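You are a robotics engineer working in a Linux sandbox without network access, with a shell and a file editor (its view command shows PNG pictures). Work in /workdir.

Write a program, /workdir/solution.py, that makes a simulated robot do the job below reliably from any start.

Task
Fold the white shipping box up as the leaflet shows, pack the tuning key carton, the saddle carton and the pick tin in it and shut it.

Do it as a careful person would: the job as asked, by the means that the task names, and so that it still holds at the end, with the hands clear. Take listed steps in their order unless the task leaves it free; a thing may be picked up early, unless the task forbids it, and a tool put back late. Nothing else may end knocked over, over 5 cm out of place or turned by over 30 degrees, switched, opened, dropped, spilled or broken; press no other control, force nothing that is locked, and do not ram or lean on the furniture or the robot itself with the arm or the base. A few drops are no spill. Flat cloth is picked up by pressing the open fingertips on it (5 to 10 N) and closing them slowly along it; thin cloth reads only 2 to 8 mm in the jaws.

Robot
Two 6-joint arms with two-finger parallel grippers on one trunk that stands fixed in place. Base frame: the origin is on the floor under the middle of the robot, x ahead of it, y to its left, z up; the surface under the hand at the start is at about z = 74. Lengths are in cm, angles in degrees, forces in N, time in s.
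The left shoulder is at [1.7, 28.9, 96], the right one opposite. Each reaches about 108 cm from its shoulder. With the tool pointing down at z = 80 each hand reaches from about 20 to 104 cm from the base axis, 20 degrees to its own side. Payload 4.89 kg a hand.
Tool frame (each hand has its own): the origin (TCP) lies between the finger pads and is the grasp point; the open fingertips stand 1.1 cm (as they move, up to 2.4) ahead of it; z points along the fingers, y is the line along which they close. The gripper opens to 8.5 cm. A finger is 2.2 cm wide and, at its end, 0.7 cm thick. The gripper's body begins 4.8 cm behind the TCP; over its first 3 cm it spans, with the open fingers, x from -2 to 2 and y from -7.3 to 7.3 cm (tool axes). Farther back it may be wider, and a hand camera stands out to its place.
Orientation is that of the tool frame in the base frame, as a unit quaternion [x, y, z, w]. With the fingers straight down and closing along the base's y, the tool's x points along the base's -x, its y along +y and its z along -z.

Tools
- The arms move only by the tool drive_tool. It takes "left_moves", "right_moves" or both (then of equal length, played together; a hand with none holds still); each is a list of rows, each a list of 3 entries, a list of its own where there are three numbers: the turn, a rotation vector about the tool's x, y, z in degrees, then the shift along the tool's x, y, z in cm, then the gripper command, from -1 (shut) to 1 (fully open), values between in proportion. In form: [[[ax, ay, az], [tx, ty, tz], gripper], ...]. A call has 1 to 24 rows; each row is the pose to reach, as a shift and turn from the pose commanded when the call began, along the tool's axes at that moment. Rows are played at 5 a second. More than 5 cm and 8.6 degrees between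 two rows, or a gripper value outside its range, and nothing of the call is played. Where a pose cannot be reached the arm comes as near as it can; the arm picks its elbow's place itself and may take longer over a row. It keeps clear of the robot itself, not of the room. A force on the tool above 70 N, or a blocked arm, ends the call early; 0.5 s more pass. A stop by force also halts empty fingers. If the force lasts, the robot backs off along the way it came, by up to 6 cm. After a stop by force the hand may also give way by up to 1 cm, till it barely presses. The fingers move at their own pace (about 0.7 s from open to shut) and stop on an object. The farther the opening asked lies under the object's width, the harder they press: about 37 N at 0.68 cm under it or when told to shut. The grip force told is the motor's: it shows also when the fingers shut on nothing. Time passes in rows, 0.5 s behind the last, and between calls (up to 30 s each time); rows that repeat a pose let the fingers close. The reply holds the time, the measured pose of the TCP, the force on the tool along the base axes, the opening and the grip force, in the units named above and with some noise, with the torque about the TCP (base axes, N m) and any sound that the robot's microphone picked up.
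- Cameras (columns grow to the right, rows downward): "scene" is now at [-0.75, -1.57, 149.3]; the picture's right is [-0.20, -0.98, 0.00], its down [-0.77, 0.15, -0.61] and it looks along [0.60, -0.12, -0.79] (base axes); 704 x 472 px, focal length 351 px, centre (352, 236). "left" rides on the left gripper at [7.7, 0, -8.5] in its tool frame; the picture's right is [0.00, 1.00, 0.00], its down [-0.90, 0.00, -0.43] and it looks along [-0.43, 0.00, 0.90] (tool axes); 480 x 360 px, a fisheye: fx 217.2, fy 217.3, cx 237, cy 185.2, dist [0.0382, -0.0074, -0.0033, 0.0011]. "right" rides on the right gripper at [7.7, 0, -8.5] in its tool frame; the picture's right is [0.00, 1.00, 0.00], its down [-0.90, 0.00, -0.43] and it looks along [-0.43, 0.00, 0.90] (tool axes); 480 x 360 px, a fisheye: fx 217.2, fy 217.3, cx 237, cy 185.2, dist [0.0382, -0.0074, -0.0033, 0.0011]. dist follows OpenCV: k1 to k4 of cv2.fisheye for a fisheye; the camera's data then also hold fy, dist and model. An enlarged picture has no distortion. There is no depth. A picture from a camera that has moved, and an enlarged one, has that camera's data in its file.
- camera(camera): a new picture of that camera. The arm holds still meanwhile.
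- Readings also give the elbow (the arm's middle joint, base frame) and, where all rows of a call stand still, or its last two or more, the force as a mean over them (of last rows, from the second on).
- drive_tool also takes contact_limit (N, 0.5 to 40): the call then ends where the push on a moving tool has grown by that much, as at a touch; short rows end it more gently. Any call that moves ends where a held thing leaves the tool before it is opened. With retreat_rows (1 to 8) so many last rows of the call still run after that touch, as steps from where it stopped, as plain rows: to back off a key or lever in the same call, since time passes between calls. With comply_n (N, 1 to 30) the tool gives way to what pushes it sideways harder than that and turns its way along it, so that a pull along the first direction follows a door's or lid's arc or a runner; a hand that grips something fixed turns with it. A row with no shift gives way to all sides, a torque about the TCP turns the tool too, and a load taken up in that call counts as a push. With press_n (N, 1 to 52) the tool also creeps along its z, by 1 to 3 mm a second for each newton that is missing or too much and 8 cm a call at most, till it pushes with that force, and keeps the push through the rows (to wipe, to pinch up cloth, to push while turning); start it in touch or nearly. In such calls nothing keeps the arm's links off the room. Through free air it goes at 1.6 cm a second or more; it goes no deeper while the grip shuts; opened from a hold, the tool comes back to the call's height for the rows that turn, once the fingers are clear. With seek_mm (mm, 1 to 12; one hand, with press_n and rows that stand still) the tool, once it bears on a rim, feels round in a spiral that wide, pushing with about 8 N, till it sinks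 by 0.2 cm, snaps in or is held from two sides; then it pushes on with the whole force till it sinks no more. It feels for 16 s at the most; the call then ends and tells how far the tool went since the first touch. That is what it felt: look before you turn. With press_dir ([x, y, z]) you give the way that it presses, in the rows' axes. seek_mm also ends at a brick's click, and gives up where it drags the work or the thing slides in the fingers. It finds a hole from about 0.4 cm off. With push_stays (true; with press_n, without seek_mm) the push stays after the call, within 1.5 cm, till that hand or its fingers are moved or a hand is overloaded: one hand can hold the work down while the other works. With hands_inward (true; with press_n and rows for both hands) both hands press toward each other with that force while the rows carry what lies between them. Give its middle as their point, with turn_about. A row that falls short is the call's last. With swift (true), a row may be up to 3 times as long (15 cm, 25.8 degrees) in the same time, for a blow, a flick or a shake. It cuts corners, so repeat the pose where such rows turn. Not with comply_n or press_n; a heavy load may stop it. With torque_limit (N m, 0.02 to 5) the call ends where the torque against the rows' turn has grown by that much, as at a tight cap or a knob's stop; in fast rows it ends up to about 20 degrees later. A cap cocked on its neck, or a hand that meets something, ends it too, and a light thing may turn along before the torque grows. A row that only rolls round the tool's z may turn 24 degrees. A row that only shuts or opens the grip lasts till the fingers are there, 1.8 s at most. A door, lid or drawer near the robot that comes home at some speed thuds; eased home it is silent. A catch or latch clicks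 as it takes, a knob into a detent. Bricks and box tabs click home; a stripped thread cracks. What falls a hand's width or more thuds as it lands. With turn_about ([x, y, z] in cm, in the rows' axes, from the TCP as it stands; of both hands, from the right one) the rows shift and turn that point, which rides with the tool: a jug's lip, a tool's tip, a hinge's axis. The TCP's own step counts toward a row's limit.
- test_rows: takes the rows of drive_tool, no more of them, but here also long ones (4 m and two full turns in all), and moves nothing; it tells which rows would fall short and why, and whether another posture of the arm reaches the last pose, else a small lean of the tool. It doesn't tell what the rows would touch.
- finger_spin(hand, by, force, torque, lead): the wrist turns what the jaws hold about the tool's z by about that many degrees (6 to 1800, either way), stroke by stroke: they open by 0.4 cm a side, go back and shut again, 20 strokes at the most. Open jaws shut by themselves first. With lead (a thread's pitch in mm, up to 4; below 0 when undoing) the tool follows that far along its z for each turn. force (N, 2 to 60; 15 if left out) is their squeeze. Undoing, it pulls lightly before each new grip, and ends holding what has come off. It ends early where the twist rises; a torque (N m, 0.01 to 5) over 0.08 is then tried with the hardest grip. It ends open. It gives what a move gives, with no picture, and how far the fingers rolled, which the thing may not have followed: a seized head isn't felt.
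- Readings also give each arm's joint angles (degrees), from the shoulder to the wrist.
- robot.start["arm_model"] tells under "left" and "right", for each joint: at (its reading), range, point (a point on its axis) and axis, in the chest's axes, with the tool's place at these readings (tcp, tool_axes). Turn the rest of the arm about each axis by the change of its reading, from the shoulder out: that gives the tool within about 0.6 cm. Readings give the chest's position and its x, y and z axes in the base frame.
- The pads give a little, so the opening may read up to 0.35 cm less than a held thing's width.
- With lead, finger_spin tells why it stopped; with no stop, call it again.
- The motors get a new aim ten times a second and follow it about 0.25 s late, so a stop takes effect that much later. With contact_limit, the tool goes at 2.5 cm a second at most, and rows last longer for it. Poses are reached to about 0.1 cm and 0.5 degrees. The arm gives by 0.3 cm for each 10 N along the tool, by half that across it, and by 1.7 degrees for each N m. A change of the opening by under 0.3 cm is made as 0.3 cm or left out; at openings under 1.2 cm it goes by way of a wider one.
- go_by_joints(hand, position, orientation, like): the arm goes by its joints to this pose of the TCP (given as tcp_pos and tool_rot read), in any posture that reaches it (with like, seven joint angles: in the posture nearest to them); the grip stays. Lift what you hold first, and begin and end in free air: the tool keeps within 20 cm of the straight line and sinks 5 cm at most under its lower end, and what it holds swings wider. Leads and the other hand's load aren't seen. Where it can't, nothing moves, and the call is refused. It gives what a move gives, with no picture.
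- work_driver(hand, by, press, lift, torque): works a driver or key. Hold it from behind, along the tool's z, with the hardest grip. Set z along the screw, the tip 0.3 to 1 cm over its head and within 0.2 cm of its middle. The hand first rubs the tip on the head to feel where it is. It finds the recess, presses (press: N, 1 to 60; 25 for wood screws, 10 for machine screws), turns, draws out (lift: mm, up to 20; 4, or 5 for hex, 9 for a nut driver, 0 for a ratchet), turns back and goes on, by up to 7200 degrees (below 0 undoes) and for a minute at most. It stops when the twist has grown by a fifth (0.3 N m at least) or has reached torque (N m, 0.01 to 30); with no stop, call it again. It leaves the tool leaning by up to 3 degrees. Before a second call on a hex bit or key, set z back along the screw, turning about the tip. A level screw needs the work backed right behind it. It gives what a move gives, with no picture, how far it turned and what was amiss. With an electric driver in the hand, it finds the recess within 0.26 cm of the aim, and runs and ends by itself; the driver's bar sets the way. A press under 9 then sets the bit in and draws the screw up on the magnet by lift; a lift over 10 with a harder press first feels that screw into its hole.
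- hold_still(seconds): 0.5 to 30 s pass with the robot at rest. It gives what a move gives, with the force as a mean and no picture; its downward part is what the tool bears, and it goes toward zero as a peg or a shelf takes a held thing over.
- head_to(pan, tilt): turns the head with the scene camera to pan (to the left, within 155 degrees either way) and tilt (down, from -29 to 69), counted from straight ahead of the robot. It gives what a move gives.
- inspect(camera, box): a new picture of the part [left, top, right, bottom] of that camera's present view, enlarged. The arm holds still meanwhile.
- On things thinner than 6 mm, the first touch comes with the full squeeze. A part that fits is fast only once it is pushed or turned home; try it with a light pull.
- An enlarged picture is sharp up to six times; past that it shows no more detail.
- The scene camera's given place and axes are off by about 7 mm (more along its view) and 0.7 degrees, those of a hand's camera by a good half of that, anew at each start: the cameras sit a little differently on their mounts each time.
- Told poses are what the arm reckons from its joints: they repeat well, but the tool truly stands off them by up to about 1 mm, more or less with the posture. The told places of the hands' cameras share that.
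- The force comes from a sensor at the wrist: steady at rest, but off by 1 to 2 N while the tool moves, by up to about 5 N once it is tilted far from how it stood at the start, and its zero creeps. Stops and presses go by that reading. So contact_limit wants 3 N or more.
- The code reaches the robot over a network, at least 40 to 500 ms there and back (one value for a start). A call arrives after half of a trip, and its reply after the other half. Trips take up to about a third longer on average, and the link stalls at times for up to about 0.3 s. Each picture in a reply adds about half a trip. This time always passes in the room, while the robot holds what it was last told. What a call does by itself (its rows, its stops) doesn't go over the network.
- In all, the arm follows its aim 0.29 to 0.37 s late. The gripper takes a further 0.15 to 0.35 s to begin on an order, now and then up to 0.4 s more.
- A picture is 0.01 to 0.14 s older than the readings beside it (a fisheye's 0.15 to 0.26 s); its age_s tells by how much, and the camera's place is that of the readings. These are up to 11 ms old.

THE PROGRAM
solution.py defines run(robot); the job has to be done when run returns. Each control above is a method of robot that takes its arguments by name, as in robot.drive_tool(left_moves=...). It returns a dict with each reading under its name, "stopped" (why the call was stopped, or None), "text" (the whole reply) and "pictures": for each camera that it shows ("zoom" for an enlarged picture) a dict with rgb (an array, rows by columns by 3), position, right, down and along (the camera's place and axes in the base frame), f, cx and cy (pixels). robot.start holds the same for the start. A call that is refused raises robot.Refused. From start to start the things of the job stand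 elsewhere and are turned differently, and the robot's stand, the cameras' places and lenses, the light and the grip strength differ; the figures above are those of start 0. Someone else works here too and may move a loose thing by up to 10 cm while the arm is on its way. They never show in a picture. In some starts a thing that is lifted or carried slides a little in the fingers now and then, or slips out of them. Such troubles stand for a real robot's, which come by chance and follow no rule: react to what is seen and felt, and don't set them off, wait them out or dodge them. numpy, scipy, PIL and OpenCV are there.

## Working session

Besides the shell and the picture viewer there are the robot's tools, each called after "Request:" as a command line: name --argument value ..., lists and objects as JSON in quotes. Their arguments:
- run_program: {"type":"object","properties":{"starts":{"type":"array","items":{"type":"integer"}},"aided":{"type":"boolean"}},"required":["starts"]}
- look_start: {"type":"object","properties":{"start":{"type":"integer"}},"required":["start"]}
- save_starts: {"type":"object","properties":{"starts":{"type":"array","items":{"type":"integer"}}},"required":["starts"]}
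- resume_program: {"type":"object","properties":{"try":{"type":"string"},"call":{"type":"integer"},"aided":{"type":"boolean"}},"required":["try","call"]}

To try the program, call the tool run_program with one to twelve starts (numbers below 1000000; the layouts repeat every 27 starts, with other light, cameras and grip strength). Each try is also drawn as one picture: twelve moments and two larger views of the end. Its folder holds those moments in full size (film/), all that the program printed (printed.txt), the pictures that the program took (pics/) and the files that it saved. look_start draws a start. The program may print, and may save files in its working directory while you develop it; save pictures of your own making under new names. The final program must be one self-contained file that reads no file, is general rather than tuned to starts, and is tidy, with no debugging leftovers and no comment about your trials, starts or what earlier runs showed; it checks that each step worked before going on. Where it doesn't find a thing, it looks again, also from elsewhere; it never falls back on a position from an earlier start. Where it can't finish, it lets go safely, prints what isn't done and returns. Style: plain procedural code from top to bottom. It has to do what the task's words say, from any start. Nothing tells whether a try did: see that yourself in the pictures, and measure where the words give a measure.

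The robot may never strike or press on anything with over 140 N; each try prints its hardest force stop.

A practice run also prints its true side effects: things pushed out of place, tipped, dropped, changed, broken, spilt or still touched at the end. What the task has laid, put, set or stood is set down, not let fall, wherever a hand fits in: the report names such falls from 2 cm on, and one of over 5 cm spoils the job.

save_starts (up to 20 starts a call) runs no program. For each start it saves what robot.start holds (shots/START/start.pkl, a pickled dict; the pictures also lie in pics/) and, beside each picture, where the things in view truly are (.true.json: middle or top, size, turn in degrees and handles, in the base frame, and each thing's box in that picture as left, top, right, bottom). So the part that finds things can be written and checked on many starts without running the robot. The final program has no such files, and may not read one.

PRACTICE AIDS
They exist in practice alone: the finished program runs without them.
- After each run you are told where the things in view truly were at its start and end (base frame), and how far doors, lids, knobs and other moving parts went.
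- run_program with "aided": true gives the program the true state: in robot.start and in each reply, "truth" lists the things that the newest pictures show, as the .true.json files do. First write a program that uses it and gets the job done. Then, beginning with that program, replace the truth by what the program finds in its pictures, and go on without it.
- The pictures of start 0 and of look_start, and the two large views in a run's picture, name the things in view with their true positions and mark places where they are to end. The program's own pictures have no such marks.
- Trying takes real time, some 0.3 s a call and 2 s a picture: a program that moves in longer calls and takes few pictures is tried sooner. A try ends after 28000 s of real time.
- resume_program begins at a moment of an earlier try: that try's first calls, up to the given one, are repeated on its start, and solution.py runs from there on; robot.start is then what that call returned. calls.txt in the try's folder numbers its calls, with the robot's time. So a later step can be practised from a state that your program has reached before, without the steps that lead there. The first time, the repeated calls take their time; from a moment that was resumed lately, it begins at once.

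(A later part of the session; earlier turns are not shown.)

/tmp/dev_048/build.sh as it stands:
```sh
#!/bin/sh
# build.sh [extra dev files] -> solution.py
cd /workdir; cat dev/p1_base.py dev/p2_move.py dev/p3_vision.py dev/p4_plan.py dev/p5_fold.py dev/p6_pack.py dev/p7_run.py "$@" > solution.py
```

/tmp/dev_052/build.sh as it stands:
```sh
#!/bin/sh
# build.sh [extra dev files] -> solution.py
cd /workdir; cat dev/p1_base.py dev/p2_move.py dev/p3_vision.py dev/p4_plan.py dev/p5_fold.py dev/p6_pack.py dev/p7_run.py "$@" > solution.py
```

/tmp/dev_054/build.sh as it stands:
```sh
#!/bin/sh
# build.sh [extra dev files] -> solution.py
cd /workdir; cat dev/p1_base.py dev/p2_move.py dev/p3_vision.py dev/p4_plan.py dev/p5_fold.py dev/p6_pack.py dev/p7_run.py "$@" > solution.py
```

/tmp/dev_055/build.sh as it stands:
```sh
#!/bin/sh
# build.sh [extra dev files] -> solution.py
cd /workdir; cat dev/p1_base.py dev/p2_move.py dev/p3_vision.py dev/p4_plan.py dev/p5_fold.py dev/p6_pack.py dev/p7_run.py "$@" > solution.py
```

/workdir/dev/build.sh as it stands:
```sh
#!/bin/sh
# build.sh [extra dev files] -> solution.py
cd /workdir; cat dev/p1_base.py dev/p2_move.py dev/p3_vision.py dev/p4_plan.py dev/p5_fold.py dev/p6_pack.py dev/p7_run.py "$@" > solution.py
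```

```bash
cd /workdir; dev/build.sh; cp solution.py /tmp/sol_final4.py; mkdir -p /tmp/dev_070 && cp dev/p[1-7]*.py /tmp/dev_070/; grep -c "DEV HOOK" solution.py; awk 'length>120' solution.py; python3 -c "import ast;ast.parse(open('solution.py').read())"; diff /tmp/sol_final3.py solution.py
```

```text
0
1332a1333,1338
> def ease_along(paths, limit):
>     """Follow paths with at most this push. Friction may stop them once; gives False if they are stopped twice."""
>     ends = {hand: poses[-1:] for hand, poses in paths.items()}
>     return move(paths, contact_limit=limit) or move(ends, step=0.15, contact_limit=limit)
> 
> 
1349c1355
<     wings_in = go("right", *[straddling(a) for a in np.linspace(45, 66, 12)], contact_limit=12)
---
>     wings_in = ease_along({"right": [straddling(a) for a in np.linspace(45, 66, 12)]}, 12)
1367,1371c1373,1376
<         lids = np.linspace(66, 78, 12)
<         tips = [(0, np.interp(a, [66, 73, 78], [-5.95, -6.2, -6.5]) + inward, np.interp(a, [66, 72], [8.1, 6.6]))
<                 for a in lids]
<         tucked = move({"right": [straddling(a) for a in lids], "left": [at(tip, rotation) for tip in tips]},
<                       contact_limit=8)
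---
>         lids = np.linspace(66, 81, 15)
>         tips = [(0, np.interp(a, [66, 73, 78, 81], [-5.95, -6.2, -6.5, -7]) + inward,
>                  np.interp(a, [66, 72], [8.1, 6.6])) for a in lids]
>         tucked = ease_along({"right": [straddling(a) for a in lids], "left": [at(tip, rotation) for tip in tips]}, 8)
1383c1388
<         go("right", *[straddling(a) for a in np.linspace(78, 89, 12)], contact_limit=15)
---
>         ease_along({"right": [straddling(a) for a in np.linspace(81, 89, 9)]}, 15)
```

Request:
run_program --starts '[3000,3001,3002,3003,3007,3008,3009,3013,3014,3015,3016,3020]'

```text
start 3000: the program ran to its end; ended at 967 s after 503 calls; force stops 0; side effects: none; picture: runs/071_start3000/film.png
truly, at the start (base frame, cm): white shipping box middle [73.6, -12.7, 74.1], turned 167.0 degrees; tuning key carton middle [62.0, 7.0, 75.2], turned 110.0 degrees; white shipping box inside top [73.6, -12.9, 74.3], turned 167.0 degrees; saddle carton middle [82.4, 14.7, 75.0], turned 3.0 degrees; pick tin middle [92.1, 7.6, 74.9], turned 133.0 degrees; white shipping box lid middle [69.2, -32.4, 74.1], turned to 0.0 degrees (shut 90.0, open 0.0); folded yellow t-shirt middle [70.2, 30.6, 77.1], turned -89.0 degrees; white shipping box right lid wing middle [59.7, -30.6, 74.1], turned to 0.0 degrees (shut 90.0, open 0.0); white shipping box lid flap middle [67.2, -41.5, 74.1], turned to 0.0 degrees (shut 90.0, open 0.0); white shipping box back wall middle [71.4, -22.8, 74.1], turned to -0.0 degrees (shut 90.0, open 0.0); white shipping box left lid wing middle [78.6, -34.8, 74.1], turned to 0.0 degrees (shut 90.0, open 0.0); folded yellow t-shirt middle [70.5, 31.0, 75.0], turned -91.0 degrees; white shipping box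 right back ear middle [60.8, -20.4, 74.1], turned to 0.0 degrees (shut 90.0, open 0.0); white shipping box left back ear middle [81.9, -25.1, 74.1], turned to 0.0 degrees (shut 90.0, open 0.0); black power plug middle [69.4, -50.8, 74.6], turned -90.0 degrees; black power plug middle [69.4, -54.4, 74.6], turned -90.0 degrees
truly, at the end (base frame, cm): white shipping box lid middle [53.8, -17.7, 79.5], turned to 91.8 degrees (shut 90.0, open 0.0); white shipping box right lid wing middle [46.1, -17.0, 77.5], turned to 89.2 degrees (shut 90.0, open 0.0); white shipping box wall top middle [54.1, -9.6, 79.5], turned to 87.2 degrees (shut 90.0, open 0.0); white shipping box right side middle [45.7, -16.6, 76.8], turned to 90.1 degrees (shut 90.0, open 0.0); white shipping box lid flap middle [54.1, -10.5, 77.4], turned to 87.8 degrees (shut 90.0, open 0.0); white shipping box inner wall middle [54.1, -10.0, 76.9], turned to 92.0 degrees (shut 90.0, open 0.0); white shipping box back wall middle [53.5, -24.7, 76.8], turned to 87.5 degrees (shut 90.0, open 0.0); white shipping box front wall middle [54.1, -9.3, 76.8], turned to 89.5 degrees (shut 90.0, open 0.0); white shipping box left side middle [61.9, -17.3, 76.8], turned to 89.9 degrees (shut 90.0, open 0.0); black power plug middle [69.5, -64.4, 74.6], turned -90.0 degrees; black power plug middle [69.5, -61.2, 74.6], turned -90.0 degrees; black power plug middle [69.5, -68.0, 74.6], turned -90.0 degrees; black power plug middle [69.5, -57.6, 74.6], turned -90.0 degrees; black power plug middle [69.4, -54.4, 74.6], turned -90.0 degrees; black power plug middle [69.4, -50.8, 74.6], turned -90.0 degrees
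truly, parts that move: white shipping box lid turns from 90 (shut) to 0 (open) degrees: 0 at the start, -2.7 to 91.8 on the way, 91.8 at the end; white shipping box right lid wing turns from 90 (shut) to 0 (open) degrees: 0 at the start, 0 to 150.3 on the way, 89.2 at the end; white shipping box lid flap turns from 90 (shut) to 0 (open) degrees: 0 at the start, -29.9 to 99.3 on the way, 87.8 at the end; white shipping box back wall turns from 90 (shut) to 0 (open) degrees: -0 at the start, -0 to 90.5 on the way, 87.5 at the end; white shipping box left lid wing turns from 90 (shut) to 0 (open) degrees: 0 at the start, -0.1 to 150.5 on the way, 89.2 at the end; white shipping box right back ear turns from 90 (shut) to 0 (open) degrees: 0 at the start, -51.9 to 148.2 on the way, 89.5 at the end; white shipping box left back ear turns from 90 (shut) to 0 (open) degrees: 0 at the start, -54.9 to 147.4 on the way, 89.5 at the end; white shipping box right front ear turns from 90 (shut) to 0 (open) degrees: -0 at the start, -51.9 to 144.4 on the way, 89.6 at the end
The box is folded, packed and shut.

start 3001: the program ran to its end; ended at 880 s after 479 calls; force stops 0; side effects: none; picture: runs/071_start3001/film.png
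truly, at the start (base frame, cm): white shipping box middle [52.2, -14.4, 74.1], turned -150.0 degrees; tuning key carton middle [54.5, 11.6, 75.2], turned 115.0 degrees; white shipping box inside top [52.3, -14.5, 74.3], turned -150.0 degrees; saddle carton middle [65.2, 10.1, 75.0], turned -106.0 degrees; pick tin middle [74.3, 11.3, 74.9], turned -135.0 degrees; folded yellow t-shirt middle [55.2, 30.5, 77.1], turned -89.0 degrees; folded yellow t-shirt middle [55.5, 31.0, 75.0], turned -91.0 degrees; box leaflet middle [86.5, -18.3, 87.3], turned -86.0 degrees; white shipping box left lid wing middle [70.8, -27.2, 74.1], turned to 0.0 degrees (shut 90.0, open 0.0); white shipping box left front ear middle [56.4, -0.1, 74.1], turned to -0.0 degrees (shut 90.0, open 0.0); white shipping box lid middle [62.2, -31.8, 74.1], turned to 0.0 degrees (shut 90.0, open 0.0); white shipping box lid flap middle [66.9, -39.9, 74.1], turned to 0.0 degrees (shut 90.0, open 0.0); white shipping box inner wall middle [44.1, -0.3, 74.1], turned to -0.0 degrees (shut 90.0, open 0.0); white shipping box left back ear middle [66.7, -17.9, 74.1], turned to 0.0 degrees (shut 90.0, open 0.0); white shipping box back wall middle [57.3, -23.3, 74.1], turned to -0.0 degrees (shut 90.0, open 0.0); white shipping box wall top middle [45.6, -2.8, 74.1], turned to -0.0 degrees (shut 90.0, open 0.0)
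truly, at the end (base frame, cm): white shipping box lid middle [53.9, -17.7, 79.6], turned to 91.4 degrees (shut 90.0, open 0.0); white shipping box right lid wing middle [46.2, -17.1, 77.6], turned to 89.1 degrees (shut 90.0, open 0.0); white shipping box wall top middle [54.2, -9.7, 79.5], turned to 88.2 degrees (shut 90.0, open 0.0); white shipping box right side middle [45.8, -16.7, 76.8], turned to 90.0 degrees (shut 90.0, open 0.0); white shipping box lid flap middle [54.2, -10.5, 77.5], turned to 88.2 degrees (shut 90.0, open 0.0); white shipping box inner wall middle [54.2, -10.0, 76.9], turned to 91.1 degrees (shut 90.0, open 0.0); white shipping box front wall middle [54.2, -9.3, 76.8], turned to 89.5 degrees (shut 90.0, open 0.0); white shipping box back wall middle [53.6, -24.8, 76.8], turned to 87.5 degrees (shut 90.0, open 0.0); white shipping box left side middle [62.1, -17.3, 76.8], turned to 89.4 degrees (shut 90.0, open 0.0); black power plug middle [54.5, -64.4, 74.6], turned -90.0 degrees; black power plug middle [54.5, -61.2, 74.6], turned -90.0 degrees; black power plug middle [54.5, -68.0, 74.6], turned -90.0 degrees; black power plug middle [54.5, -57.6, 74.6], turned -90.0 degrees; black power plug middle [54.4, -54.4, 74.6], turned -90.0 degrees; black power plug middle [54.4, -50.8, 74.6], turned -90.0 degrees; black power lead middle [65.0, -66.2, 74.3]
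truly, parts that move: white shipping box left lid wing turns from 90 (shut) to 0 (open) degrees: 0 at the start, 0 to 151.3 on the way, 89.3 at the end; white shipping box left front ear turns from 90 (shut) to 0 (open) degrees: -0 at the start, -57.9 to 147.5 on the way, 89.6 at the end; white shipping box lid turns from 90 (shut) to 0 (open) degrees: 0 at the start, -1.3 to 91.4 on the way, 91.4 at the end; white shipping box lid flap turns from 90 (shut) to 0 (open) degrees: 0 at the start, -30.8 to 99.3 on the way, 88.2 at the end; white shipping box inner wall turns from 90 (shut) to 0 (open) degrees: -0 at the start, -0 to 108.2 on the way, 91.1 at the end; white shipping box left back ear turns from 90 (shut) to 0 (open) degrees: 0 at the start, -57.9 to 145.4 on the way, 89.4 at the end; white shipping box back wall turns from 90 (shut) to 0 (open) degrees: -0 at the start, -0 to 90.5 on the way, 87.5 at the end; white shipping box wall top turns from 90 (shut) to 0 (open) degrees: -0 at the start, -0 to 97.9 on the way, 88.2 at the end
The box is folded, packed and shut.

start 3002: the program ran to its end; ended at 956 s after 502 calls; force stops 0; side effects: none; picture: runs/071_start3002/film.png
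truly, at the start (base frame, cm): white shipping box middle [59.5, -7.2, 74.1], turned 117.0 degrees; tuning key carton middle [61.8, 20.5, 75.2], turned 5.0 degrees; white shipping box inside top [59.4, -7.3, 74.3], turned 117.0 degrees; saddle carton middle [77.5, 16.8, 75.0], turned -30.0 degrees; pick tin middle [76.2, 26.7, 74.9], turned -115.0 degrees; white shipping box left side middle [64.5, -16.8, 74.1], turned to -0.0 degrees (shut 90.0, open 0.0); folded yellow t-shirt middle [55.2, 40.5, 77.1], turned -89.0 degrees; white shipping box left back ear middle [55.4, -21.5, 74.1], turned to 0.0 degrees (shut 90.0, open 0.0); white shipping box left front ear middle [73.6, -12.1, 74.1], turned to -0.0 degrees (shut 90.0, open 0.0); folded yellow t-shirt middle [55.5, 40.9, 75.0], turned -91.0 degrees; box leaflet middle [89.1, -9.5, 87.3], turned -90.0 degrees; white shipping box back wall middle [50.4, -11.9, 74.1], turned to -0.0 degrees (shut 90.0, open 0.0); white shipping box front wall middle [68.7, -2.5, 74.1], turned to -0.0 degrees (shut 90.0, open 0.0); black power lead middle [64.9, -42.6, 74.3]; white shipping box left lid wing middle [45.8, -25.2, 74.1], turned to 0.0 degrees (shut 90.0, open 0.0); white shipping box wall top middle [71.4, -1.1, 74.1], turned to -0.0 degrees (shut 90.0, open 0.0)
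truly, at the end (base frame, cm): white shipping box lid middle [54.0, -17.9, 79.6], turned to 91.2 degrees (shut 90.0, open 0.0); white shipping box right lid wing middle [46.3, -17.3, 77.6], turned to 89.2 degrees (shut 90.0, open 0.0); white shipping box wall top middle [54.2, -9.8, 79.5], turned to 84.1 degrees (shut 90.0, open 0.0); white shipping box right side middle [45.9, -17.0, 76.8], turned to 90.0 degrees (shut 90.0, open 0.0); white shipping box lid flap middle [54.2, -10.6, 77.6], turned to 88.4 degrees (shut 90.0, open 0.0); white shipping box inner wall middle [54.2, -10.2, 76.9], turned to 95.0 degrees (shut 90.0, open 0.0); white shipping box front wall middle [54.2, -9.5, 76.8], turned to 89.5 degrees (shut 90.0, open 0.0); white shipping box back wall middle [53.9, -24.9, 76.8], turned to 87.5 degrees (shut 90.0, open 0.0); white shipping box left side middle [62.2, -17.3, 76.8], turned to 89.4 degrees (shut 90.0, open 0.0); black power plug middle [54.4, -58.0, 74.6], turned -90.0 degrees; black power plug middle [54.4, -54.4, 74.6], turned -90.0 degrees; black power plug middle [54.4, -51.2, 74.6], turned -90.0 degrees; black power plug middle [54.4, -47.6, 74.6], turned -90.0 degrees; black power plug middle [54.4, -40.8, 74.6], turned -90.0 degrees; black power plug middle [54.4, -44.4, 74.6], turned -90.0 degrees; black power lead middle [64.9, -56.2, 74.3]
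truly, parts that move: white shipping box left side turns from 90 (shut) to 0 (open) degrees: -0 at the start, -0 to 153.4 on the way, 89.4 at the end; white shipping box left back ear turns from 90 (shut) to 0 (open) degrees: 0 at the start, -53.8 to 145.3 on the way, 89.4 at the end; white shipping box left front ear turns from 90 (shut) to 0 (open) degrees: -0 at the start, -53.8 to 146.9 on the way, 89.6 at the end; white shipping box back wall turns from 90 (shut) to 0 (open) degrees: -0 at the start, -0 to 90.5 on the way, 87.5 at the end; white shipping box front wall turns from 90 (shut) to 0 (open) degrees: -0 at the start, -0 to 90.5 on the way, 89.5 at the end; white shipping box left lid wing turns from 90 (shut) to 0 (open) degrees: 0 at the start, 0 to 150.2 on the way, 88.8 at the end; white shipping box wall top turns from 90 (shut) to 0 (open) degrees: -0 at the start, -0 to 98.1 on the way, 84.1 at the end; white shipping box right side turns from 90 (shut) to 0 (open) degrees: -0 at the start, -0 to 151.3 on the way, 90 at the end
The box is folded, packed and shut.

start 3003: the program ran to its end; ended at 848 s after 466 calls; force stops 0; side effects: none; picture: runs/071_start3003/film.png
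truly, at the start (base frame, cm): white shipping box middle [59.1, -12.6, 74.1], turned 106.0 degrees; tuning key carton middle [62.5, 9.3, 75.2], turned 98.0 degrees; white shipping box inside top [58.9, -12.7, 74.3], turned 106.0 degrees; saddle carton middle [70.4, 9.3, 75.0], turned 173.0 degrees; pick tin middle [82.8, 3.4, 74.9], turned 80.0 degrees; folded yellow t-shirt middle [70.2, 30.5, 77.1], turned -89.0 degrees; folded yellow t-shirt middle [70.5, 30.9, 75.0], turned -91.0 degrees; white shipping box right front ear middle [65.9, 0.6, 74.1], turned to -0.0 degrees (shut 90.0, open 0.0); white shipping box left back ear middle [52.3, -25.9, 74.1], turned to 0.0 degrees (shut 90.0, open 0.0); white shipping box left side middle [62.1, -23.0, 74.1], turned to -0.0 degrees (shut 90.0, open 0.0); white shipping box right side middle [56.0, -2.3, 74.1], turned to -0.0 degrees (shut 90.0, open 0.0); white shipping box left lid wing middle [42.2, -27.7, 74.1], turned to 0.0 degrees (shut 90.0, open 0.0); white shipping box back wall middle [49.2, -15.5, 74.1], turned to -0.0 degrees (shut 90.0, open 0.0); white shipping box left front ear middle [72.0, -20.1, 74.1], turned to -0.0 degrees (shut 90.0, open 0.0); white shipping box lid middle [39.8, -18.3, 74.1], turned to -0.0 degrees (shut 90.0, open 0.0); white shipping box front wall middle [69.0, -9.7, 74.1], turned to -0.0 degrees (shut 90.0, open 0.0)
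truly, at the end (base frame, cm): white shipping box lid middle [53.8, -17.7, 79.6], turned to 90.9 degrees (shut 90.0, open 0.0); white shipping box right lid wing middle [46.1, -17.0, 77.6], turned to 89.2 degrees (shut 90.0, open 0.0); white shipping box wall top middle [54.1, -9.6, 79.5], turned to 86.4 degrees (shut 90.0, open 0.0); white shipping box right side middle [45.7, -16.7, 76.8], turned to 90.1 degrees (shut 90.0, open 0.0); white shipping box lid flap middle [54.1, -10.4, 77.6], turned to 88.6 degrees (shut 90.0, open 0.0); white shipping box inner wall middle [54.1, -10.0, 76.9], turned to 92.8 degrees (shut 90.0, open 0.0); white shipping box front wall middle [54.1, -9.3, 76.8], turned to 89.5 degrees (shut 90.0, open 0.0); white shipping box back wall middle [53.6, -24.7, 76.8], turned to 87.5 degrees (shut 90.0, open 0.0); white shipping box left side middle [62.0, -17.2, 76.8], turned to 90.2 degrees (shut 90.0, open 0.0); black power plug middle [69.4, -64.4, 74.6], turned -90.0 degrees; black power plug middle [69.4, -61.2, 74.6], turned -90.0 degrees; black power plug middle [69.4, -68.0, 74.6], turned -90.0 degrees; black power plug middle [69.4, -57.6, 74.6], turned -90.0 degrees; black power plug middle [69.4, -54.4, 74.6], turned -90.0 degrees; black power plug middle [69.4, -50.8, 74.6], turned -90.0 degrees
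truly, parts that move: white shipping box right front ear turns from 90 (shut) to 0 (open) degrees: -0 at the start, -52.2 to 145.4 on the way, 89.6 at the end; white shipping box left back ear turns from 90 (shut) to 0 (open) degrees: 0 at the start, -44.6 to 148.2 on the way, 89.5 at the end; white shipping box left side turns from 90 (shut) to 0 (open) degrees: -0 at the start, -0 to 150.8 on the way, 90.2 at the end; white shipping box right side turns from 90 (shut) to 0 (open) degrees: -0 at the start, -0 to 152.9 on the way, 90.1 at the end; white shipping box left lid wing turns from 90 (shut) to 0 (open) degrees: 0 at the start, 0 to 150.7 on the way, 89.2 at the end; white shipping box back wall turns from 90 (shut) to 0 (open) degrees: -0 at the start, -0 to 90.5 on the way, 87.5 at the end; white shipping box left front ear turns from 90 (shut) to 0 (open) degrees: -0 at the start, -44.6 to 147.6 on the way, 89.6 at the end; white shipping box lid turns from 90 (shut) to 0 (open) degrees: -0 at the start, -2.2 to 90.9 on the way, 90.9 at the end
The box is folded, packed and shut.

start 3007: the program ran to its end; ended at 850 s after 466 calls; force stops 0; side effects: none; picture: runs/071_start3007/film.png
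truly, at the start (base frame, cm): white shipping box middle [49.0, -9.0, 74.1], turned 130.0 degrees; tuning key carton middle [88.6, 13.0, 75.2], turned 93.0 degrees; white shipping box inside top [48.8, -9.1, 74.3], turned 130.0 degrees; saddle carton middle [58.7, 17.4, 75.0], turned 164.0 degrees; pick tin middle [69.4, 6.2, 74.9], turned -94.0 degrees; white shipping box left side middle [55.9, -17.2, 74.1], turned to -0.0 degrees (shut 90.0, open 0.0); white shipping box left back ear middle [48.1, -23.8, 74.1], turned to 0.0 degrees (shut 90.0, open 0.0); white shipping box left front ear middle [63.8, -10.6, 74.1], turned to -0.0 degrees (shut 90.0, open 0.0); black power plug middle [54.4, -45.8, 74.6], turned -90.0 degrees; white shipping box left lid wing middle [39.6, -29.6, 74.1], turned to 0.0 degrees (shut 90.0, open 0.0); black power lead middle [64.9, -47.6, 74.3]; white shipping box back wall middle [41.1, -15.6, 74.1], turned to -0.0 degrees (shut 90.0, open 0.0); box leaflet middle [87.6, -19.4, 87.3], turned -96.0 degrees; black power plug middle [54.4, -49.4, 74.6], turned -90.0 degrees; folded yellow t-shirt middle [55.2, 35.5, 77.1], turned -89.0 degrees; white shipping box front wall middle [56.9, -2.3, 74.1], turned to -0.0 degrees (shut 90.0, open 0.0)
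truly, at the end (base frame, cm): white shipping box lid middle [54.1, -17.4, 79.7], turned to 90.2 degrees (shut 90.0, open 0.0); white shipping box right lid wing middle [46.4, -16.8, 77.7], turned to 89.3 degrees (shut 90.0, open 0.0); white shipping box wall top middle [54.3, -9.3, 79.5], turned to 86.3 degrees (shut 90.0, open 0.0); white shipping box right side middle [46.0, -16.4, 76.8], turned to 90.5 degrees (shut 90.0, open 0.0); white shipping box lid flap middle [54.3, -10.1, 77.8], turned to 89.1 degrees (shut 90.0, open 0.0); white shipping box inner wall middle [54.3, -9.7, 76.9], turned to 92.9 degrees (shut 90.0, open 0.0); white shipping box back wall middle [53.9, -24.4, 76.8], turned to 87.4 degrees (shut 90.0, open 0.0); white shipping box front wall middle [54.3, -9.0, 76.8], turned to 89.5 degrees (shut 90.0, open 0.0); white shipping box left side middle [62.3, -16.9, 76.8], turned to 89.6 degrees (shut 90.0, open 0.0); black power plug middle [54.4, -63.0, 74.6], turned -90.0 degrees; black power plug middle [54.4, -59.4, 74.6], turned -90.0 degrees; black power plug middle [54.4, -56.2, 74.6], turned -90.0 degrees; black power plug middle [54.4, -52.6, 74.6], turned -90.0 degrees; black power plug middle [54.4, -49.4, 74.6], turned -90.0 degrees; black power plug middle [54.4, -45.8, 74.6], turned -90.0 degrees; black power lead middle [64.9, -61.2, 74.3]
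truly, parts that move: white shipping box left side turns from 90 (shut) to 0 (open) degrees: -0 at the start, -0 to 152.6 on the way, 89.6 at the end; white shipping box left back ear turns from 90 (shut) to 0 (open) degrees: 0 at the start, -51.3 to 145.8 on the way, 89.4 at the end; white shipping box left front ear turns from 90 (shut) to 0 (open) degrees: -0 at the start, -51.3 to 147.1 on the way, 89.6 at the end; white shipping box left lid wing turns from 90 (shut) to 0 (open) degrees: 0 at the start, 0 to 150.8 on the way, 89.6 at the end; white shipping box back wall turns from 90 (shut) to 0 (open) degrees: -0 at the start, -0 to 90.5 on the way, 87.4 at the end; white shipping box front wall turns from 90 (shut) to 0 (open) degrees: -0 at the start, -0 to 90.5 on the way, 89.5 at the end; white shipping box right front ear turns from 90 (shut) to 0 (open) degrees: -0 at the start, -50.7 to 145.5 on the way, 89.6 at the end; white shipping box right side turns from 90 (shut) to 0 (open) degrees: -0 at the start, -0 to 152.4 on the way, 90.5 at the end
The box is folded, packed and shut.

start 3008: the program ran to its end; ended at 725 s after 432 calls; force stops 0; side effects: none; picture: runs/071_start3008/film.png
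truly, at the start (base frame, cm): white shipping box middle [53.9, -26.1, 74.1], turned 172.0 degrees; tuning key carton middle [43.4, -5.8, 75.2], turned -64.0 degrees; white shipping box inside top [53.8, -26.2, 74.3], turned 172.0 degrees; saddle carton middle [78.2, -5.7, 75.0], turned -2.0 degrees; pick tin middle [68.8, 0.3, 74.9], turned 97.0 degrees; folded yellow t-shirt middle [55.2, 20.5, 77.1], turned -89.0 degrees; folded yellow t-shirt middle [55.5, 21.0, 75.0], turned -91.0 degrees; white shipping box left lid wing middle [60.8, -47.6, 74.1], turned to 0.0 degrees (shut 90.0, open 0.0); white shipping box left back ear middle [63.2, -37.6, 74.1], turned to 0.0 degrees (shut 90.0, open 0.0); white shipping box lid middle [51.2, -46.0, 74.1], turned to 0.0 degrees (shut 90.0, open 0.0); white shipping box back wall middle [52.5, -36.3, 74.1], turned to -0.0 degrees (shut 90.0, open 0.0); white shipping box lid flap middle [50.0, -55.3, 74.1], turned to 0.0 degrees (shut 90.0, open 0.0); black power plug middle [54.5, -60.8, 74.6], turned -90.0 degrees; black power lead middle [65.0, -62.6, 74.3]; box leaflet middle [86.0, -32.0, 87.3], turned -95.0 degrees; black power plug middle [54.5, -64.4, 74.6], turned -90.0 degrees
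truly, at the end (base frame, cm): white shipping box lid middle [53.9, -21.5, 79.5], turned to 91.9 degrees (shut 90.0, open 0.0); white shipping box right lid wing middle [46.2, -20.9, 77.5], turned to 88.7 degrees (shut 90.0, open 0.0); white shipping box wall top middle [54.2, -13.4, 79.5], turned to 87.6 degrees (shut 90.0, open 0.0); white shipping box right side middle [45.8, -20.5, 76.8], turned to 90.1 degrees (shut 90.0, open 0.0); white shipping box lid flap middle [54.1, -14.3, 77.4], turned to 87.7 degrees (shut 90.0, open 0.0); white shipping box inner wall middle [54.2, -13.8, 76.9], turned to 91.7 degrees (shut 90.0, open 0.0); white shipping box back wall middle [53.7, -28.6, 76.8], turned to 87.6 degrees (shut 90.0, open 0.0); white shipping box front wall middle [54.2, -13.1, 76.8], turned to 89.5 degrees (shut 90.0, open 0.0); white shipping box left lid wing middle [61.7, -21.4, 77.5], turned to 88.9 degrees (shut 90.0, open 0.0); white shipping box left side middle [62.1, -21.0, 76.8], turned to 89.2 degrees (shut 90.0, open 0.0); black power plug middle [54.5, -64.4, 74.6], turned -90.0 degrees; black power plug middle [54.5, -60.8, 74.6], turned -90.0 degrees; black power plug middle [54.5, -67.6, 74.6], turned -90.0 degrees; black power plug middle [54.5, -71.2, 74.6], turned -90.0 degrees; black power plug middle [54.5, -74.4, 74.6], turned -90.0 degrees; black power plug middle [54.5, -78.0, 74.6], turned -90.0 degrees
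truly, parts that move: white shipping box left lid wing turns from 90 (shut) to 0 (open) degrees: 0 at the start, 0 to 150.5 on the way, 88.9 at the end; white shipping box left back ear turns from 90 (shut) to 0 (open) degrees: 0 at the start, -57.6 to 144.6 on the way, 89.4 at the end; white shipping box lid turns from 90 (shut) to 0 (open) degrees: 0 at the start, -0.7 to 91.9 on the way, 91.9 at the end; white shipping box back wall turns from 90 (shut) to 0 (open) degrees: -0 at the start, -0 to 90.5 on the way, 87.6 at the end; white shipping box lid flap turns from 90 (shut) to 0 (open) degrees: 0 at the start, -29.4 to 97.9 on the way, 87.7 at the end; white shipping box right lid wing turns from 90 (shut) to 0 (open) degrees: 0 at the start, 0 to 150.2 on the way, 88.7 at the end; white shipping box inner wall turns from 90 (shut) to 0 (open) degrees: -0 at the start, -0 to 108.9 on the way, 91.7 at the end; white shipping box wall top turns from 90 (shut) to 0 (open) degrees: -0 at the start, -0 to 98 on the way, 87.6 at the end
The box is folded, packed and shut.

start 3009: the program ran to its end; ended at 1050 s after 460 calls; force stops 0; side effects: none; picture: runs/071_start3009/film.png
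truly, at the start (base frame, cm): white shipping box middle [65.1, -21.6, 74.1], turned 122.0 degrees; tuning key carton middle [49.9, 4.1, 75.2], turned -148.0 degrees; white shipping box inside top [65.0, -21.7, 74.3], turned 122.0 degrees; saddle carton middle [59.9, 3.7, 75.0], turned 53.0 degrees; pick tin middle [75.3, 5.6, 74.9], turned -124.0 degrees; white shipping box left back ear middle [62.1, -36.1, 74.1], turned to 0.0 degrees (shut 90.0, open 0.0); white shipping box left side middle [70.8, -30.8, 74.1], turned to -0.0 degrees (shut 90.0, open 0.0); black power plug middle [64.4, -55.8, 74.6], turned -90.0 degrees; white shipping box left lid wing middle [52.9, -40.6, 74.1], turned to 0.0 degrees (shut 90.0, open 0.0); black power lead middle [74.9, -57.6, 74.3]; white shipping box left front ear middle [79.5, -25.4, 74.1], turned to -0.0 degrees (shut 90.0, open 0.0); white shipping box back wall middle [56.4, -27.0, 74.1], turned to -0.0 degrees (shut 90.0, open 0.0); black power plug middle [64.4, -59.4, 74.6], turned -90.0 degrees; black power plug middle [64.4, -62.6, 74.6], turned -90.0 degrees; box leaflet middle [98.1, -31.3, 87.3], turned -94.0 degrees; white shipping box lid middle [48.0, -32.2, 74.1], turned to 0.0 degrees (shut 90.0, open 0.0)
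truly, at the end (base frame, cm): white shipping box lid middle [53.9, -17.7, 79.8], turned to 89.7 degrees (shut 90.0, open 0.0); white shipping box right lid wing middle [46.2, -17.0, 77.8], turned to 89.5 degrees (shut 90.0, open 0.0); white shipping box wall top middle [54.1, -9.6, 79.5], turned to 88.2 degrees (shut 90.0, open 0.0); white shipping box right side middle [45.8, -16.7, 76.8], turned to 89.9 degrees (shut 90.0, open 0.0); white shipping box lid flap middle [54.1, -10.4, 78.0], turned to 89.5 degrees (shut 90.0, open 0.0); white shipping box inner wall middle [54.1, -9.9, 76.9], turned to 91.1 degrees (shut 90.0, open 0.0); white shipping box front wall middle [54.1, -9.2, 76.8], turned to 89.5 degrees (shut 90.0, open 0.0); white shipping box back wall middle [53.7, -24.7, 76.8], turned to 87.4 degrees (shut 90.0, open 0.0); white shipping box left side middle [62.1, -17.1, 76.8], turned to 89.8 degrees (shut 90.0, open 0.0); black power plug middle [64.4, -62.6, 74.6], turned -90.0 degrees; black power plug middle [64.4, -66.2, 74.6], turned -90.0 degrees; black power plug middle [64.4, -59.4, 74.6], turned -90.0 degrees; black power plug middle [64.4, -69.4, 74.6], turned -90.0 degrees; black power plug middle [64.4, -55.8, 74.6], turned -90.0 degrees; black power plug middle [64.4, -73.0, 74.6], turned -90.0 degrees; black power lead middle [74.9, -64.4, 74.3]
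truly, parts that move: white shipping box left back ear turns from 90 (shut) to 0 (open) degrees: 0 at the start, -58.3 to 146.1 on the way, 89.5 at the end; white shipping box left side turns from 90 (shut) to 0 (open) degrees: -0 at the start, -0 to 154.7 on the way, 89.8 at the end; white shipping box left lid wing turns from 90 (shut) to 0 (open) degrees: 0 at the start, 0 to 151 on the way, 89.4 at the end; white shipping box left front ear turns from 90 (shut) to 0 (open) degrees: -0 at the start, -58.4 to 147.8 on the way, 89.6 at the end; white shipping box back wall turns from 90 (shut) to 0 (open) degrees: -0 at the start, -0 to 90.5 on the way, 87.4 at the end; white shipping box lid turns from 90 (shut) to 0 (open) degrees: 0 at the start, -2.1 to 89.7 on the way, 89.7 at the end; white shipping box lid flap turns from 90 (shut) to 0 (open) degrees: 0 at the start, -28.3 to 99.2 on the way, 89.5 at the end; white shipping box right front ear turns from 90 (shut) to 0 (open) degrees: -0 at the start, -47.9 to 146.4 on the way, 89.6 at the end
The box is folded, packed and shut.

start 3013: the program ran to its end; ended at 1051 s after 478 calls; force stops 0; side effects: none; picture: runs/071_start3013/film.png
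truly, at the start (base frame, cm): white shipping box middle [56.7, -10.7, 74.1], turned 111.0 degrees; tuning key carton middle [54.4, 9.2, 75.2], turned -51.0 degrees; white shipping box inside top [56.5, -10.7, 74.3], turned 111.0 degrees; saddle carton middle [92.9, 11.3, 75.0], turned 166.0 degrees; pick tin middle [75.5, 8.6, 74.9], turned 102.0 degrees; folded yellow t-shirt middle [65.2, 30.5, 77.1], turned -89.0 degrees; folded yellow t-shirt middle [65.5, 30.9, 75.0], turned -91.0 degrees; white shipping box right front ear middle [62.4, 3.0, 74.1], turned to -0.0 degrees (shut 90.0, open 0.0); white shipping box left back ear middle [50.9, -24.4, 74.1], turned to 0.0 degrees (shut 90.0, open 0.0); white shipping box left side middle [60.5, -20.8, 74.1], turned to -0.0 degrees (shut 90.0, open 0.0); white shipping box right side middle [52.8, -0.6, 74.1], turned to -0.0 degrees (shut 90.0, open 0.0); white shipping box left lid wing middle [41.0, -27.0, 74.1], turned to 0.0 degrees (shut 90.0, open 0.0); white shipping box back wall middle [47.0, -14.3, 74.1], turned to -0.0 degrees (shut 90.0, open 0.0); white shipping box left front ear middle [70.1, -17.2, 74.1], turned to -0.0 degrees (shut 90.0, open 0.0); white shipping box lid middle [37.8, -17.8, 74.1], turned to 0.0 degrees (shut 90.0, open 0.0); white shipping box front wall middle [66.3, -7.0, 74.1], turned to -0.0 degrees (shut 90.0, open 0.0)
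truly, at the end (base frame, cm): white shipping box lid middle [53.9, -17.6, 79.8], turned to 89.5 degrees (shut 90.0, open 0.0); white shipping box right lid wing middle [46.2, -16.9, 77.8], turned to 89.5 degrees (shut 90.0, open 0.0); white shipping box wall top middle [54.2, -9.5, 79.5], turned to 87.7 degrees (shut 90.0, open 0.0); white shipping box right side middle [45.8, -16.6, 76.8], turned to 90.0 degrees (shut 90.0, open 0.0); white shipping box lid flap middle [54.1, -10.4, 78.0], turned to 89.7 degrees (shut 90.0, open 0.0); white shipping box inner wall middle [54.1, -9.9, 76.9], turned to 91.5 degrees (shut 90.0, open 0.0); white shipping box back wall middle [53.7, -24.6, 76.8], turned to 87.4 degrees (shut 90.0, open 0.0); white shipping box front wall middle [54.2, -9.2, 76.8], turned to 89.5 degrees (shut 90.0, open 0.0); white shipping box left side middle [62.1, -17.1, 76.8], turned to 90.0 degrees (shut 90.0, open 0.0); black power plug middle [64.4, -64.4, 74.6], turned -90.0 degrees; black power plug middle [64.4, -61.2, 74.6], turned -90.0 degrees; black power plug middle [64.4, -68.0, 74.6], turned -90.0 degrees; black power plug middle [64.4, -57.6, 74.6], turned -90.0 degrees; black power plug middle [64.4, -54.4, 74.6], turned -90.0 degrees; black power plug middle [64.4, -50.8, 74.6], turned -90.0 degrees; black power lead middle [74.9, -66.2, 74.3]
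truly, parts that move: white shipping box right front ear turns from 90 (shut) to 0 (open) degrees: -0 at the start, -49.5 to 147.1 on the way, 89.6 at the end; white shipping box left back ear turns from 90 (shut) to 0 (open) degrees: 0 at the start, -55 to 147.4 on the way, 89.5 at the end; white shipping box left side turns from 90 (shut) to 0 (open) degrees: -0 at the start, -0 to 153.7 on the way, 90 at the end; white shipping box right side turns from 90 (shut) to 0 (open) degrees: -0 at the start, -0 to 152.1 on the way, 90 at the end; white shipping box left lid wing turns from 90 (shut) to 0 (open) degrees: 0 at the start, 0 to 151.1 on the way, 89.5 at the end; white shipping box back wall turns from 90 (shut) to 0 (open) degrees: -0 at the start, -0 to 90.5 on the way, 87.4 at the end; white shipping box left front ear turns from 90 (shut) to 0 (open) degrees: -0 at the start, -55.1 to 147.8 on the way, 89.6 at the end; white shipping box lid turns from 90 (shut) to 0 (open) degrees: 0 at the start, -1.8 to 89.5 on the way, 89.5 at the end
The box is folded, packed and shut.

start 3014: the program ran to its end; ended at 964 s after 479 calls; force stops 0; side effects: none; picture: runs/071_start3014/film.png
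truly, at the start (base frame, cm): white shipping box middle [54.5, -10.5, 74.1], turned -168.0 degrees; tuning key carton middle [61.2, 12.5, 75.2], turned -171.0 degrees; white shipping box inside top [54.5, -10.6, 74.3], turned -168.0 degrees; saddle carton middle [89.4, 9.6, 75.0], turned -143.0 degrees; pick tin middle [74.9, 10.5, 74.9], turned -127.0 degrees; folded yellow t-shirt middle [60.2, 30.5, 77.1], turned -89.0 degrees; folded yellow t-shirt middle [60.5, 30.9, 75.0], turned -91.0 degrees; white shipping box back wall middle [56.7, -20.6, 74.1], turned to -0.0 degrees (shut 90.0, open 0.0); white shipping box right back ear middle [46.1, -22.8, 74.1], turned to 0.0 degrees (shut 90.0, open 0.0); white shipping box right side middle [43.9, -12.8, 74.1], turned to -0.0 degrees (shut 90.0, open 0.0); white shipping box left back ear middle [67.2, -18.2, 74.1], turned to 0.0 degrees (shut 90.0, open 0.0); white shipping box lid middle [58.8, -30.1, 74.1], turned to 0.0 degrees (shut 90.0, open 0.0); white shipping box left side middle [65.1, -8.2, 74.1], turned to -0.0 degrees (shut 90.0, open 0.0); white shipping box right lid wing middle [49.4, -32.5, 74.1], turned to 0.0 degrees (shut 90.0, open 0.0); white shipping box front wall middle [52.3, -0.4, 74.1], turned to -0.0 degrees (shut 90.0, open 0.0); white shipping box right front ear middle [41.8, -2.8, 74.1], turned to -0.0 degrees (shut 90.0, open 0.0)
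truly, at the end (base frame, cm): white shipping box lid middle [54.1, -17.6, 79.8], turned to 89.8 degrees (shut 90.0, open 0.0); white shipping box right lid wing middle [46.4, -16.9, 77.8], turned to 89.8 degrees (shut 90.0, open 0.0); white shipping box wall top middle [54.4, -9.5, 79.5], turned to 87.0 degrees (shut 90.0, open 0.0); white shipping box right side middle [46.0, -16.6, 76.8], turned to 90.1 degrees (shut 90.0, open 0.0); white shipping box lid flap middle [54.3, -10.4, 77.9], turned to 89.5 degrees (shut 90.0, open 0.0); white shipping box inner wall middle [54.3, -9.9, 76.9], turned to 92.2 degrees (shut 90.0, open 0.0); white shipping box back wall middle [53.8, -24.7, 76.8], turned to 87.4 degrees (shut 90.0, open 0.0); white shipping box front wall middle [54.4, -9.2, 76.8], turned to 89.5 degrees (shut 90.0, open 0.0); white shipping box left side middle [62.3, -17.2, 76.8], turned to 89.7 degrees (shut 90.0, open 0.0); black power plug middle [59.4, -64.4, 74.6], turned -90.0 degrees; black power plug middle [59.4, -61.2, 74.6], turned -90.0 degrees; black power plug middle [59.4, -68.0, 74.6], turned -90.0 degrees; black power plug middle [59.4, -57.6, 74.6], turned -90.0 degrees; black power plug middle [59.4, -54.4, 74.6], turned -90.0 degrees; black power plug middle [59.4, -50.8, 74.6], turned -90.0 degrees; black power lead middle [69.9, -66.2, 74.3]
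truly, parts that move: white shipping box back wall turns from 90 (shut) to 0 (open) degrees: -0 at the start, -0 to 90.5 on the way, 87.4 at the end; white shipping box right back ear turns from 90 (shut) to 0 (open) degrees: 0 at the start, -50 to 149.2 on the way, 89.5 at the end; white shipping box right side turns from 90 (shut) to 0 (open) degrees: -0 at the start, -0 to 152.3 on the way, 90.1 at the end; white shipping box left back ear turns from 90 (shut) to 0 (open) degrees: 0 at the start, -59.4 to 146.3 on the way, 89.5 at the end; white shipping box lid turns from 90 (shut) to 0 (open) degrees: 0 at the start, -1.1 to 89.8 on the way, 89.8 at the end; white shipping box left side turns from 90 (shut) to 0 (open) degrees: -0 at the start, -0 to 155 on the way, 89.7 at the end; white shipping box right lid wing turns from 90 (shut) to 0 (open) degrees: 0 at the start, 0 to 151.1 on the way, 89.8 at the end; white shipping box front wall turns from 90 (shut) to 0 (open) degrees: -0 at the start, -0 to 90.5 on the way, 89.5 at the end
The box is folded, packed and shut.

start 3015: the program ran to its end; ended at 813 s after 442 calls; force stops 0; side effects: none; picture: runs/071_start3015/film.png
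truly, at the start (base frame, cm): white shipping box middle [59.6, -17.7, 74.1], turned 154.0 degrees; tuning key carton middle [45.7, 8.3, 75.2], turned -152.0 degrees; white shipping box inside top [59.5, -17.8, 74.3], turned 154.0 degrees; saddle carton middle [55.9, 7.7, 75.0], turned -47.0 degrees; pick tin middle [68.3, 5.4, 74.9], turned 166.0 degrees; folded yellow t-shirt middle [55.2, 30.5, 77.1], turned -89.0 degrees; folded yellow t-shirt middle [55.5, 30.9, 75.0], turned -91.0 degrees; white shipping box left lid wing middle [59.3, -40.3, 74.1], turned to 0.0 degrees (shut 90.0, open 0.0); white shipping box left back ear middle [64.8, -31.6, 74.1], turned to 0.0 degrees (shut 90.0, open 0.0); black power lead middle [64.9, -52.6, 74.3]; black power plug middle [54.4, -50.8, 74.6], turned -90.0 degrees; white shipping box lid middle [50.7, -35.7, 74.1], turned to 0.0 degrees (shut 90.0, open 0.0); white shipping box left side middle [69.3, -22.4, 74.1], turned to -0.0 degrees (shut 90.0, open 0.0); white shipping box back wall middle [55.0, -26.9, 74.1], turned to -0.0 degrees (shut 90.0, open 0.0); black power plug middle [54.4, -54.4, 74.6], turned -90.0 degrees; black power lead middle [64.9, -59.4, 74.3]
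truly, at the end (base frame, cm): white shipping box lid middle [54.1, -17.9, 79.7], turned to 90.7 degrees (shut 90.0, open 0.0); white shipping box right lid wing middle [46.4, -17.4, 77.7], turned to 89.2 degrees (shut 90.0, open 0.0); white shipping box wall top middle [54.2, -9.9, 79.5], turned to 87.1 degrees (shut 90.0, open 0.0); white shipping box right side middle [45.9, -17.1, 76.8], turned to 89.6 degrees (shut 90.0, open 0.0); white shipping box lid flap middle [54.2, -10.7, 77.7], turned to 88.8 degrees (shut 90.0, open 0.0); white shipping box inner wall middle [54.2, -10.2, 76.9], turned to 92.2 degrees (shut 90.0, open 0.0); white shipping box front wall middle [54.2, -9.5, 76.8], turned to 89.5 degrees (shut 90.0, open 0.0); white shipping box back wall middle [54.0, -25.0, 76.8], turned to 87.5 degrees (shut 90.0, open 0.0); white shipping box left side middle [62.2, -17.4, 76.8], turned to 90.0 degrees (shut 90.0, open 0.0); black power plug middle [54.4, -64.4, 74.6], turned -90.0 degrees; black power plug middle [54.4, -61.2, 74.6], turned -90.0 degrees; black power plug middle [54.4, -68.0, 74.6], turned -90.0 degrees; black power plug middle [54.4, -57.6, 74.6], turned -90.0 degrees; black power plug middle [54.4, -54.4, 74.6], turned -90.0 degrees; black power plug middle [54.4, -50.8, 74.6], turned -90.0 degrees; black power lead middle [64.9, -66.2, 74.3]
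truly, parts that move: white shipping box left lid wing turns from 90 (shut) to 0 (open) degrees: 0 at the start, 0 to 150.9 on the way, 89.3 at the end; white shipping box left back ear turns from 90 (shut) to 0 (open) degrees: 0 at the start, -61.4 to 147.6 on the way, 89.5 at the end; white shipping box lid turns from 90 (shut) to 0 (open) degrees: 0 at the start, 0 to 90.7 on the way, 90.7 at the end; white shipping box left side turns from 90 (shut) to 0 (open) degrees: -0 at the start, -0 to 155.6 on the way, 90 at the end; white shipping box back wall turns from 90 (shut) to 0 (open) degrees: -0 at the start, -0 to 90.5 on the way, 87.5 at the end; white shipping box lid flap turns from 90 (shut) to 0 (open) degrees: 0 at the start, -29.1 to 98.9 on the way, 88.8 at the end; white shipping box right front ear turns from 90 (shut) to 0 (open) degrees: -0 at the start, -48.2 to 151.2 on the way, 89.6 at the end; white shipping box inner wall turns from 90 (shut) to 0 (open) degrees: -0 at the start, -0 to 109.2 on the way, 92.2 at the end
The box is folded, packed and shut.

start 3016: the program ran to its end; ended at 919 s after 460 calls; force stops 0; side effects: none; picture: runs/071_start3016/film.png
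truly, at the start (base frame, cm): white shipping box middle [61.4, -8.5, 74.1], turned 179.0 degrees; tuning key carton middle [74.6, 21.7, 75.2], turned -102.0 degrees; white shipping box inside top [61.4, -8.7, 74.3], turned 179.0 degrees; saddle carton middle [43.8, 9.9, 75.0], turned 65.0 degrees; pick tin middle [55.0, 15.8, 74.9], turned -12.0 degrees; folded yellow t-shirt middle [55.2, 35.5, 77.1], turned -89.0 degrees; folded yellow t-shirt middle [55.5, 35.9, 75.0], turned -91.0 degrees; white shipping box lid middle [61.1, -28.7, 74.1], turned to 0.0 degrees (shut 90.0, open 0.0); white shipping box left lid wing middle [70.8, -29.1, 74.1], turned to 0.0 degrees (shut 90.0, open 0.0); white shipping box back wall middle [61.2, -18.9, 74.1], turned to -0.0 degrees (shut 90.0, open 0.0); white shipping box lid flap middle [60.9, -38.0, 74.1], turned to 0.0 degrees (shut 90.0, open 0.0); white shipping box right lid wing middle [51.3, -28.8, 74.1], turned to 0.0 degrees (shut 90.0, open 0.0); white shipping box left back ear middle [72.0, -19.0, 74.1], turned to 0.0 degrees (shut 90.0, open 0.0); white shipping box right back ear middle [50.4, -18.6, 74.1], turned to 0.0 degrees (shut 90.0, open 0.0); box leaflet middle [87.9, -18.7, 87.3], turned -90.0 degrees; white shipping box inner wall middle [61.7, 7.7, 74.1], turned to -0.0 degrees (shut 90.0, open 0.0)
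truly, at the end (base frame, cm): white shipping box lid middle [53.9, -17.8, 79.7], turned to 90.6 degrees (shut 90.0, open 0.0); white shipping box right lid wing middle [46.2, -17.2, 77.7], turned to 89.5 degrees (shut 90.0, open 0.0); white shipping box wall top middle [54.2, -9.8, 79.5], turned to 88.9 degrees (shut 90.0, open 0.0); white shipping box right side middle [45.8, -16.8, 76.8], turned to 89.9 degrees (shut 90.0, open 0.0); white shipping box lid flap middle [54.1, -10.6, 77.7], turned to 88.9 degrees (shut 90.0, open 0.0); white shipping box inner wall middle [54.1, -10.1, 76.8], turned to 90.3 degrees (shut 90.0, open 0.0); white shipping box front wall middle [54.2, -9.4, 76.8], turned to 89.5 degrees (shut 90.0, open 0.0); white shipping box back wall middle [53.7, -24.9, 76.8], turned to 87.5 degrees (shut 90.0, open 0.0); white shipping box left side middle [62.1, -17.4, 76.8], turned to 89.9 degrees (shut 90.0, open 0.0); black power plug middle [54.4, -63.0, 74.6], turned -90.0 degrees; black power plug middle [54.4, -59.4, 74.6], turned -90.0 degrees; black power plug middle [54.4, -56.2, 74.6], turned -90.0 degrees; black power plug middle [54.4, -52.6, 74.6], turned -90.0 degrees; black power plug middle [54.4, -49.4, 74.6], turned -90.0 degrees; black power plug middle [54.4, -45.8, 74.6], turned -90.0 degrees; black power lead middle [64.9, -61.2, 74.3]
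truly, parts that move: white shipping box lid turns from 90 (shut) to 0 (open) degrees: 0 at the start, -2.2 to 90.6 on the way, 90.6 at the end; white shipping box left lid wing turns from 90 (shut) to 0 (open) degrees: 0 at the start, -1.4 to 150.3 on the way, 89.2 at the end; white shipping box back wall turns from 90 (shut) to 0 (open) degrees: -0 at the start, -0 to 90.5 on the way, 87.5 at the end; white shipping box lid flap turns from 90 (shut) to 0 (open) degrees: 0 at the start, -31.3 to 100.5 on the way, 88.9 at the end; white shipping box right lid wing turns from 90 (shut) to 0 (open) degrees: 0 at the start, 0 to 151 on the way, 89.5 at the end; white shipping box left back ear turns from 90 (shut) to 0 (open) degrees: 0 at the start, -58 to 147.8 on the way, 89.5 at the end; white shipping box right back ear turns from 90 (shut) to 0 (open) degrees: 0 at the start, -55.6 to 148.5 on the way, 89.5 at the end; white shipping box inner wall turns from 90 (shut) to 0 (open) degrees: -0 at the start, -0 to 109.1 on the way, 90.3 at the end
The box is folded, packed and shut.

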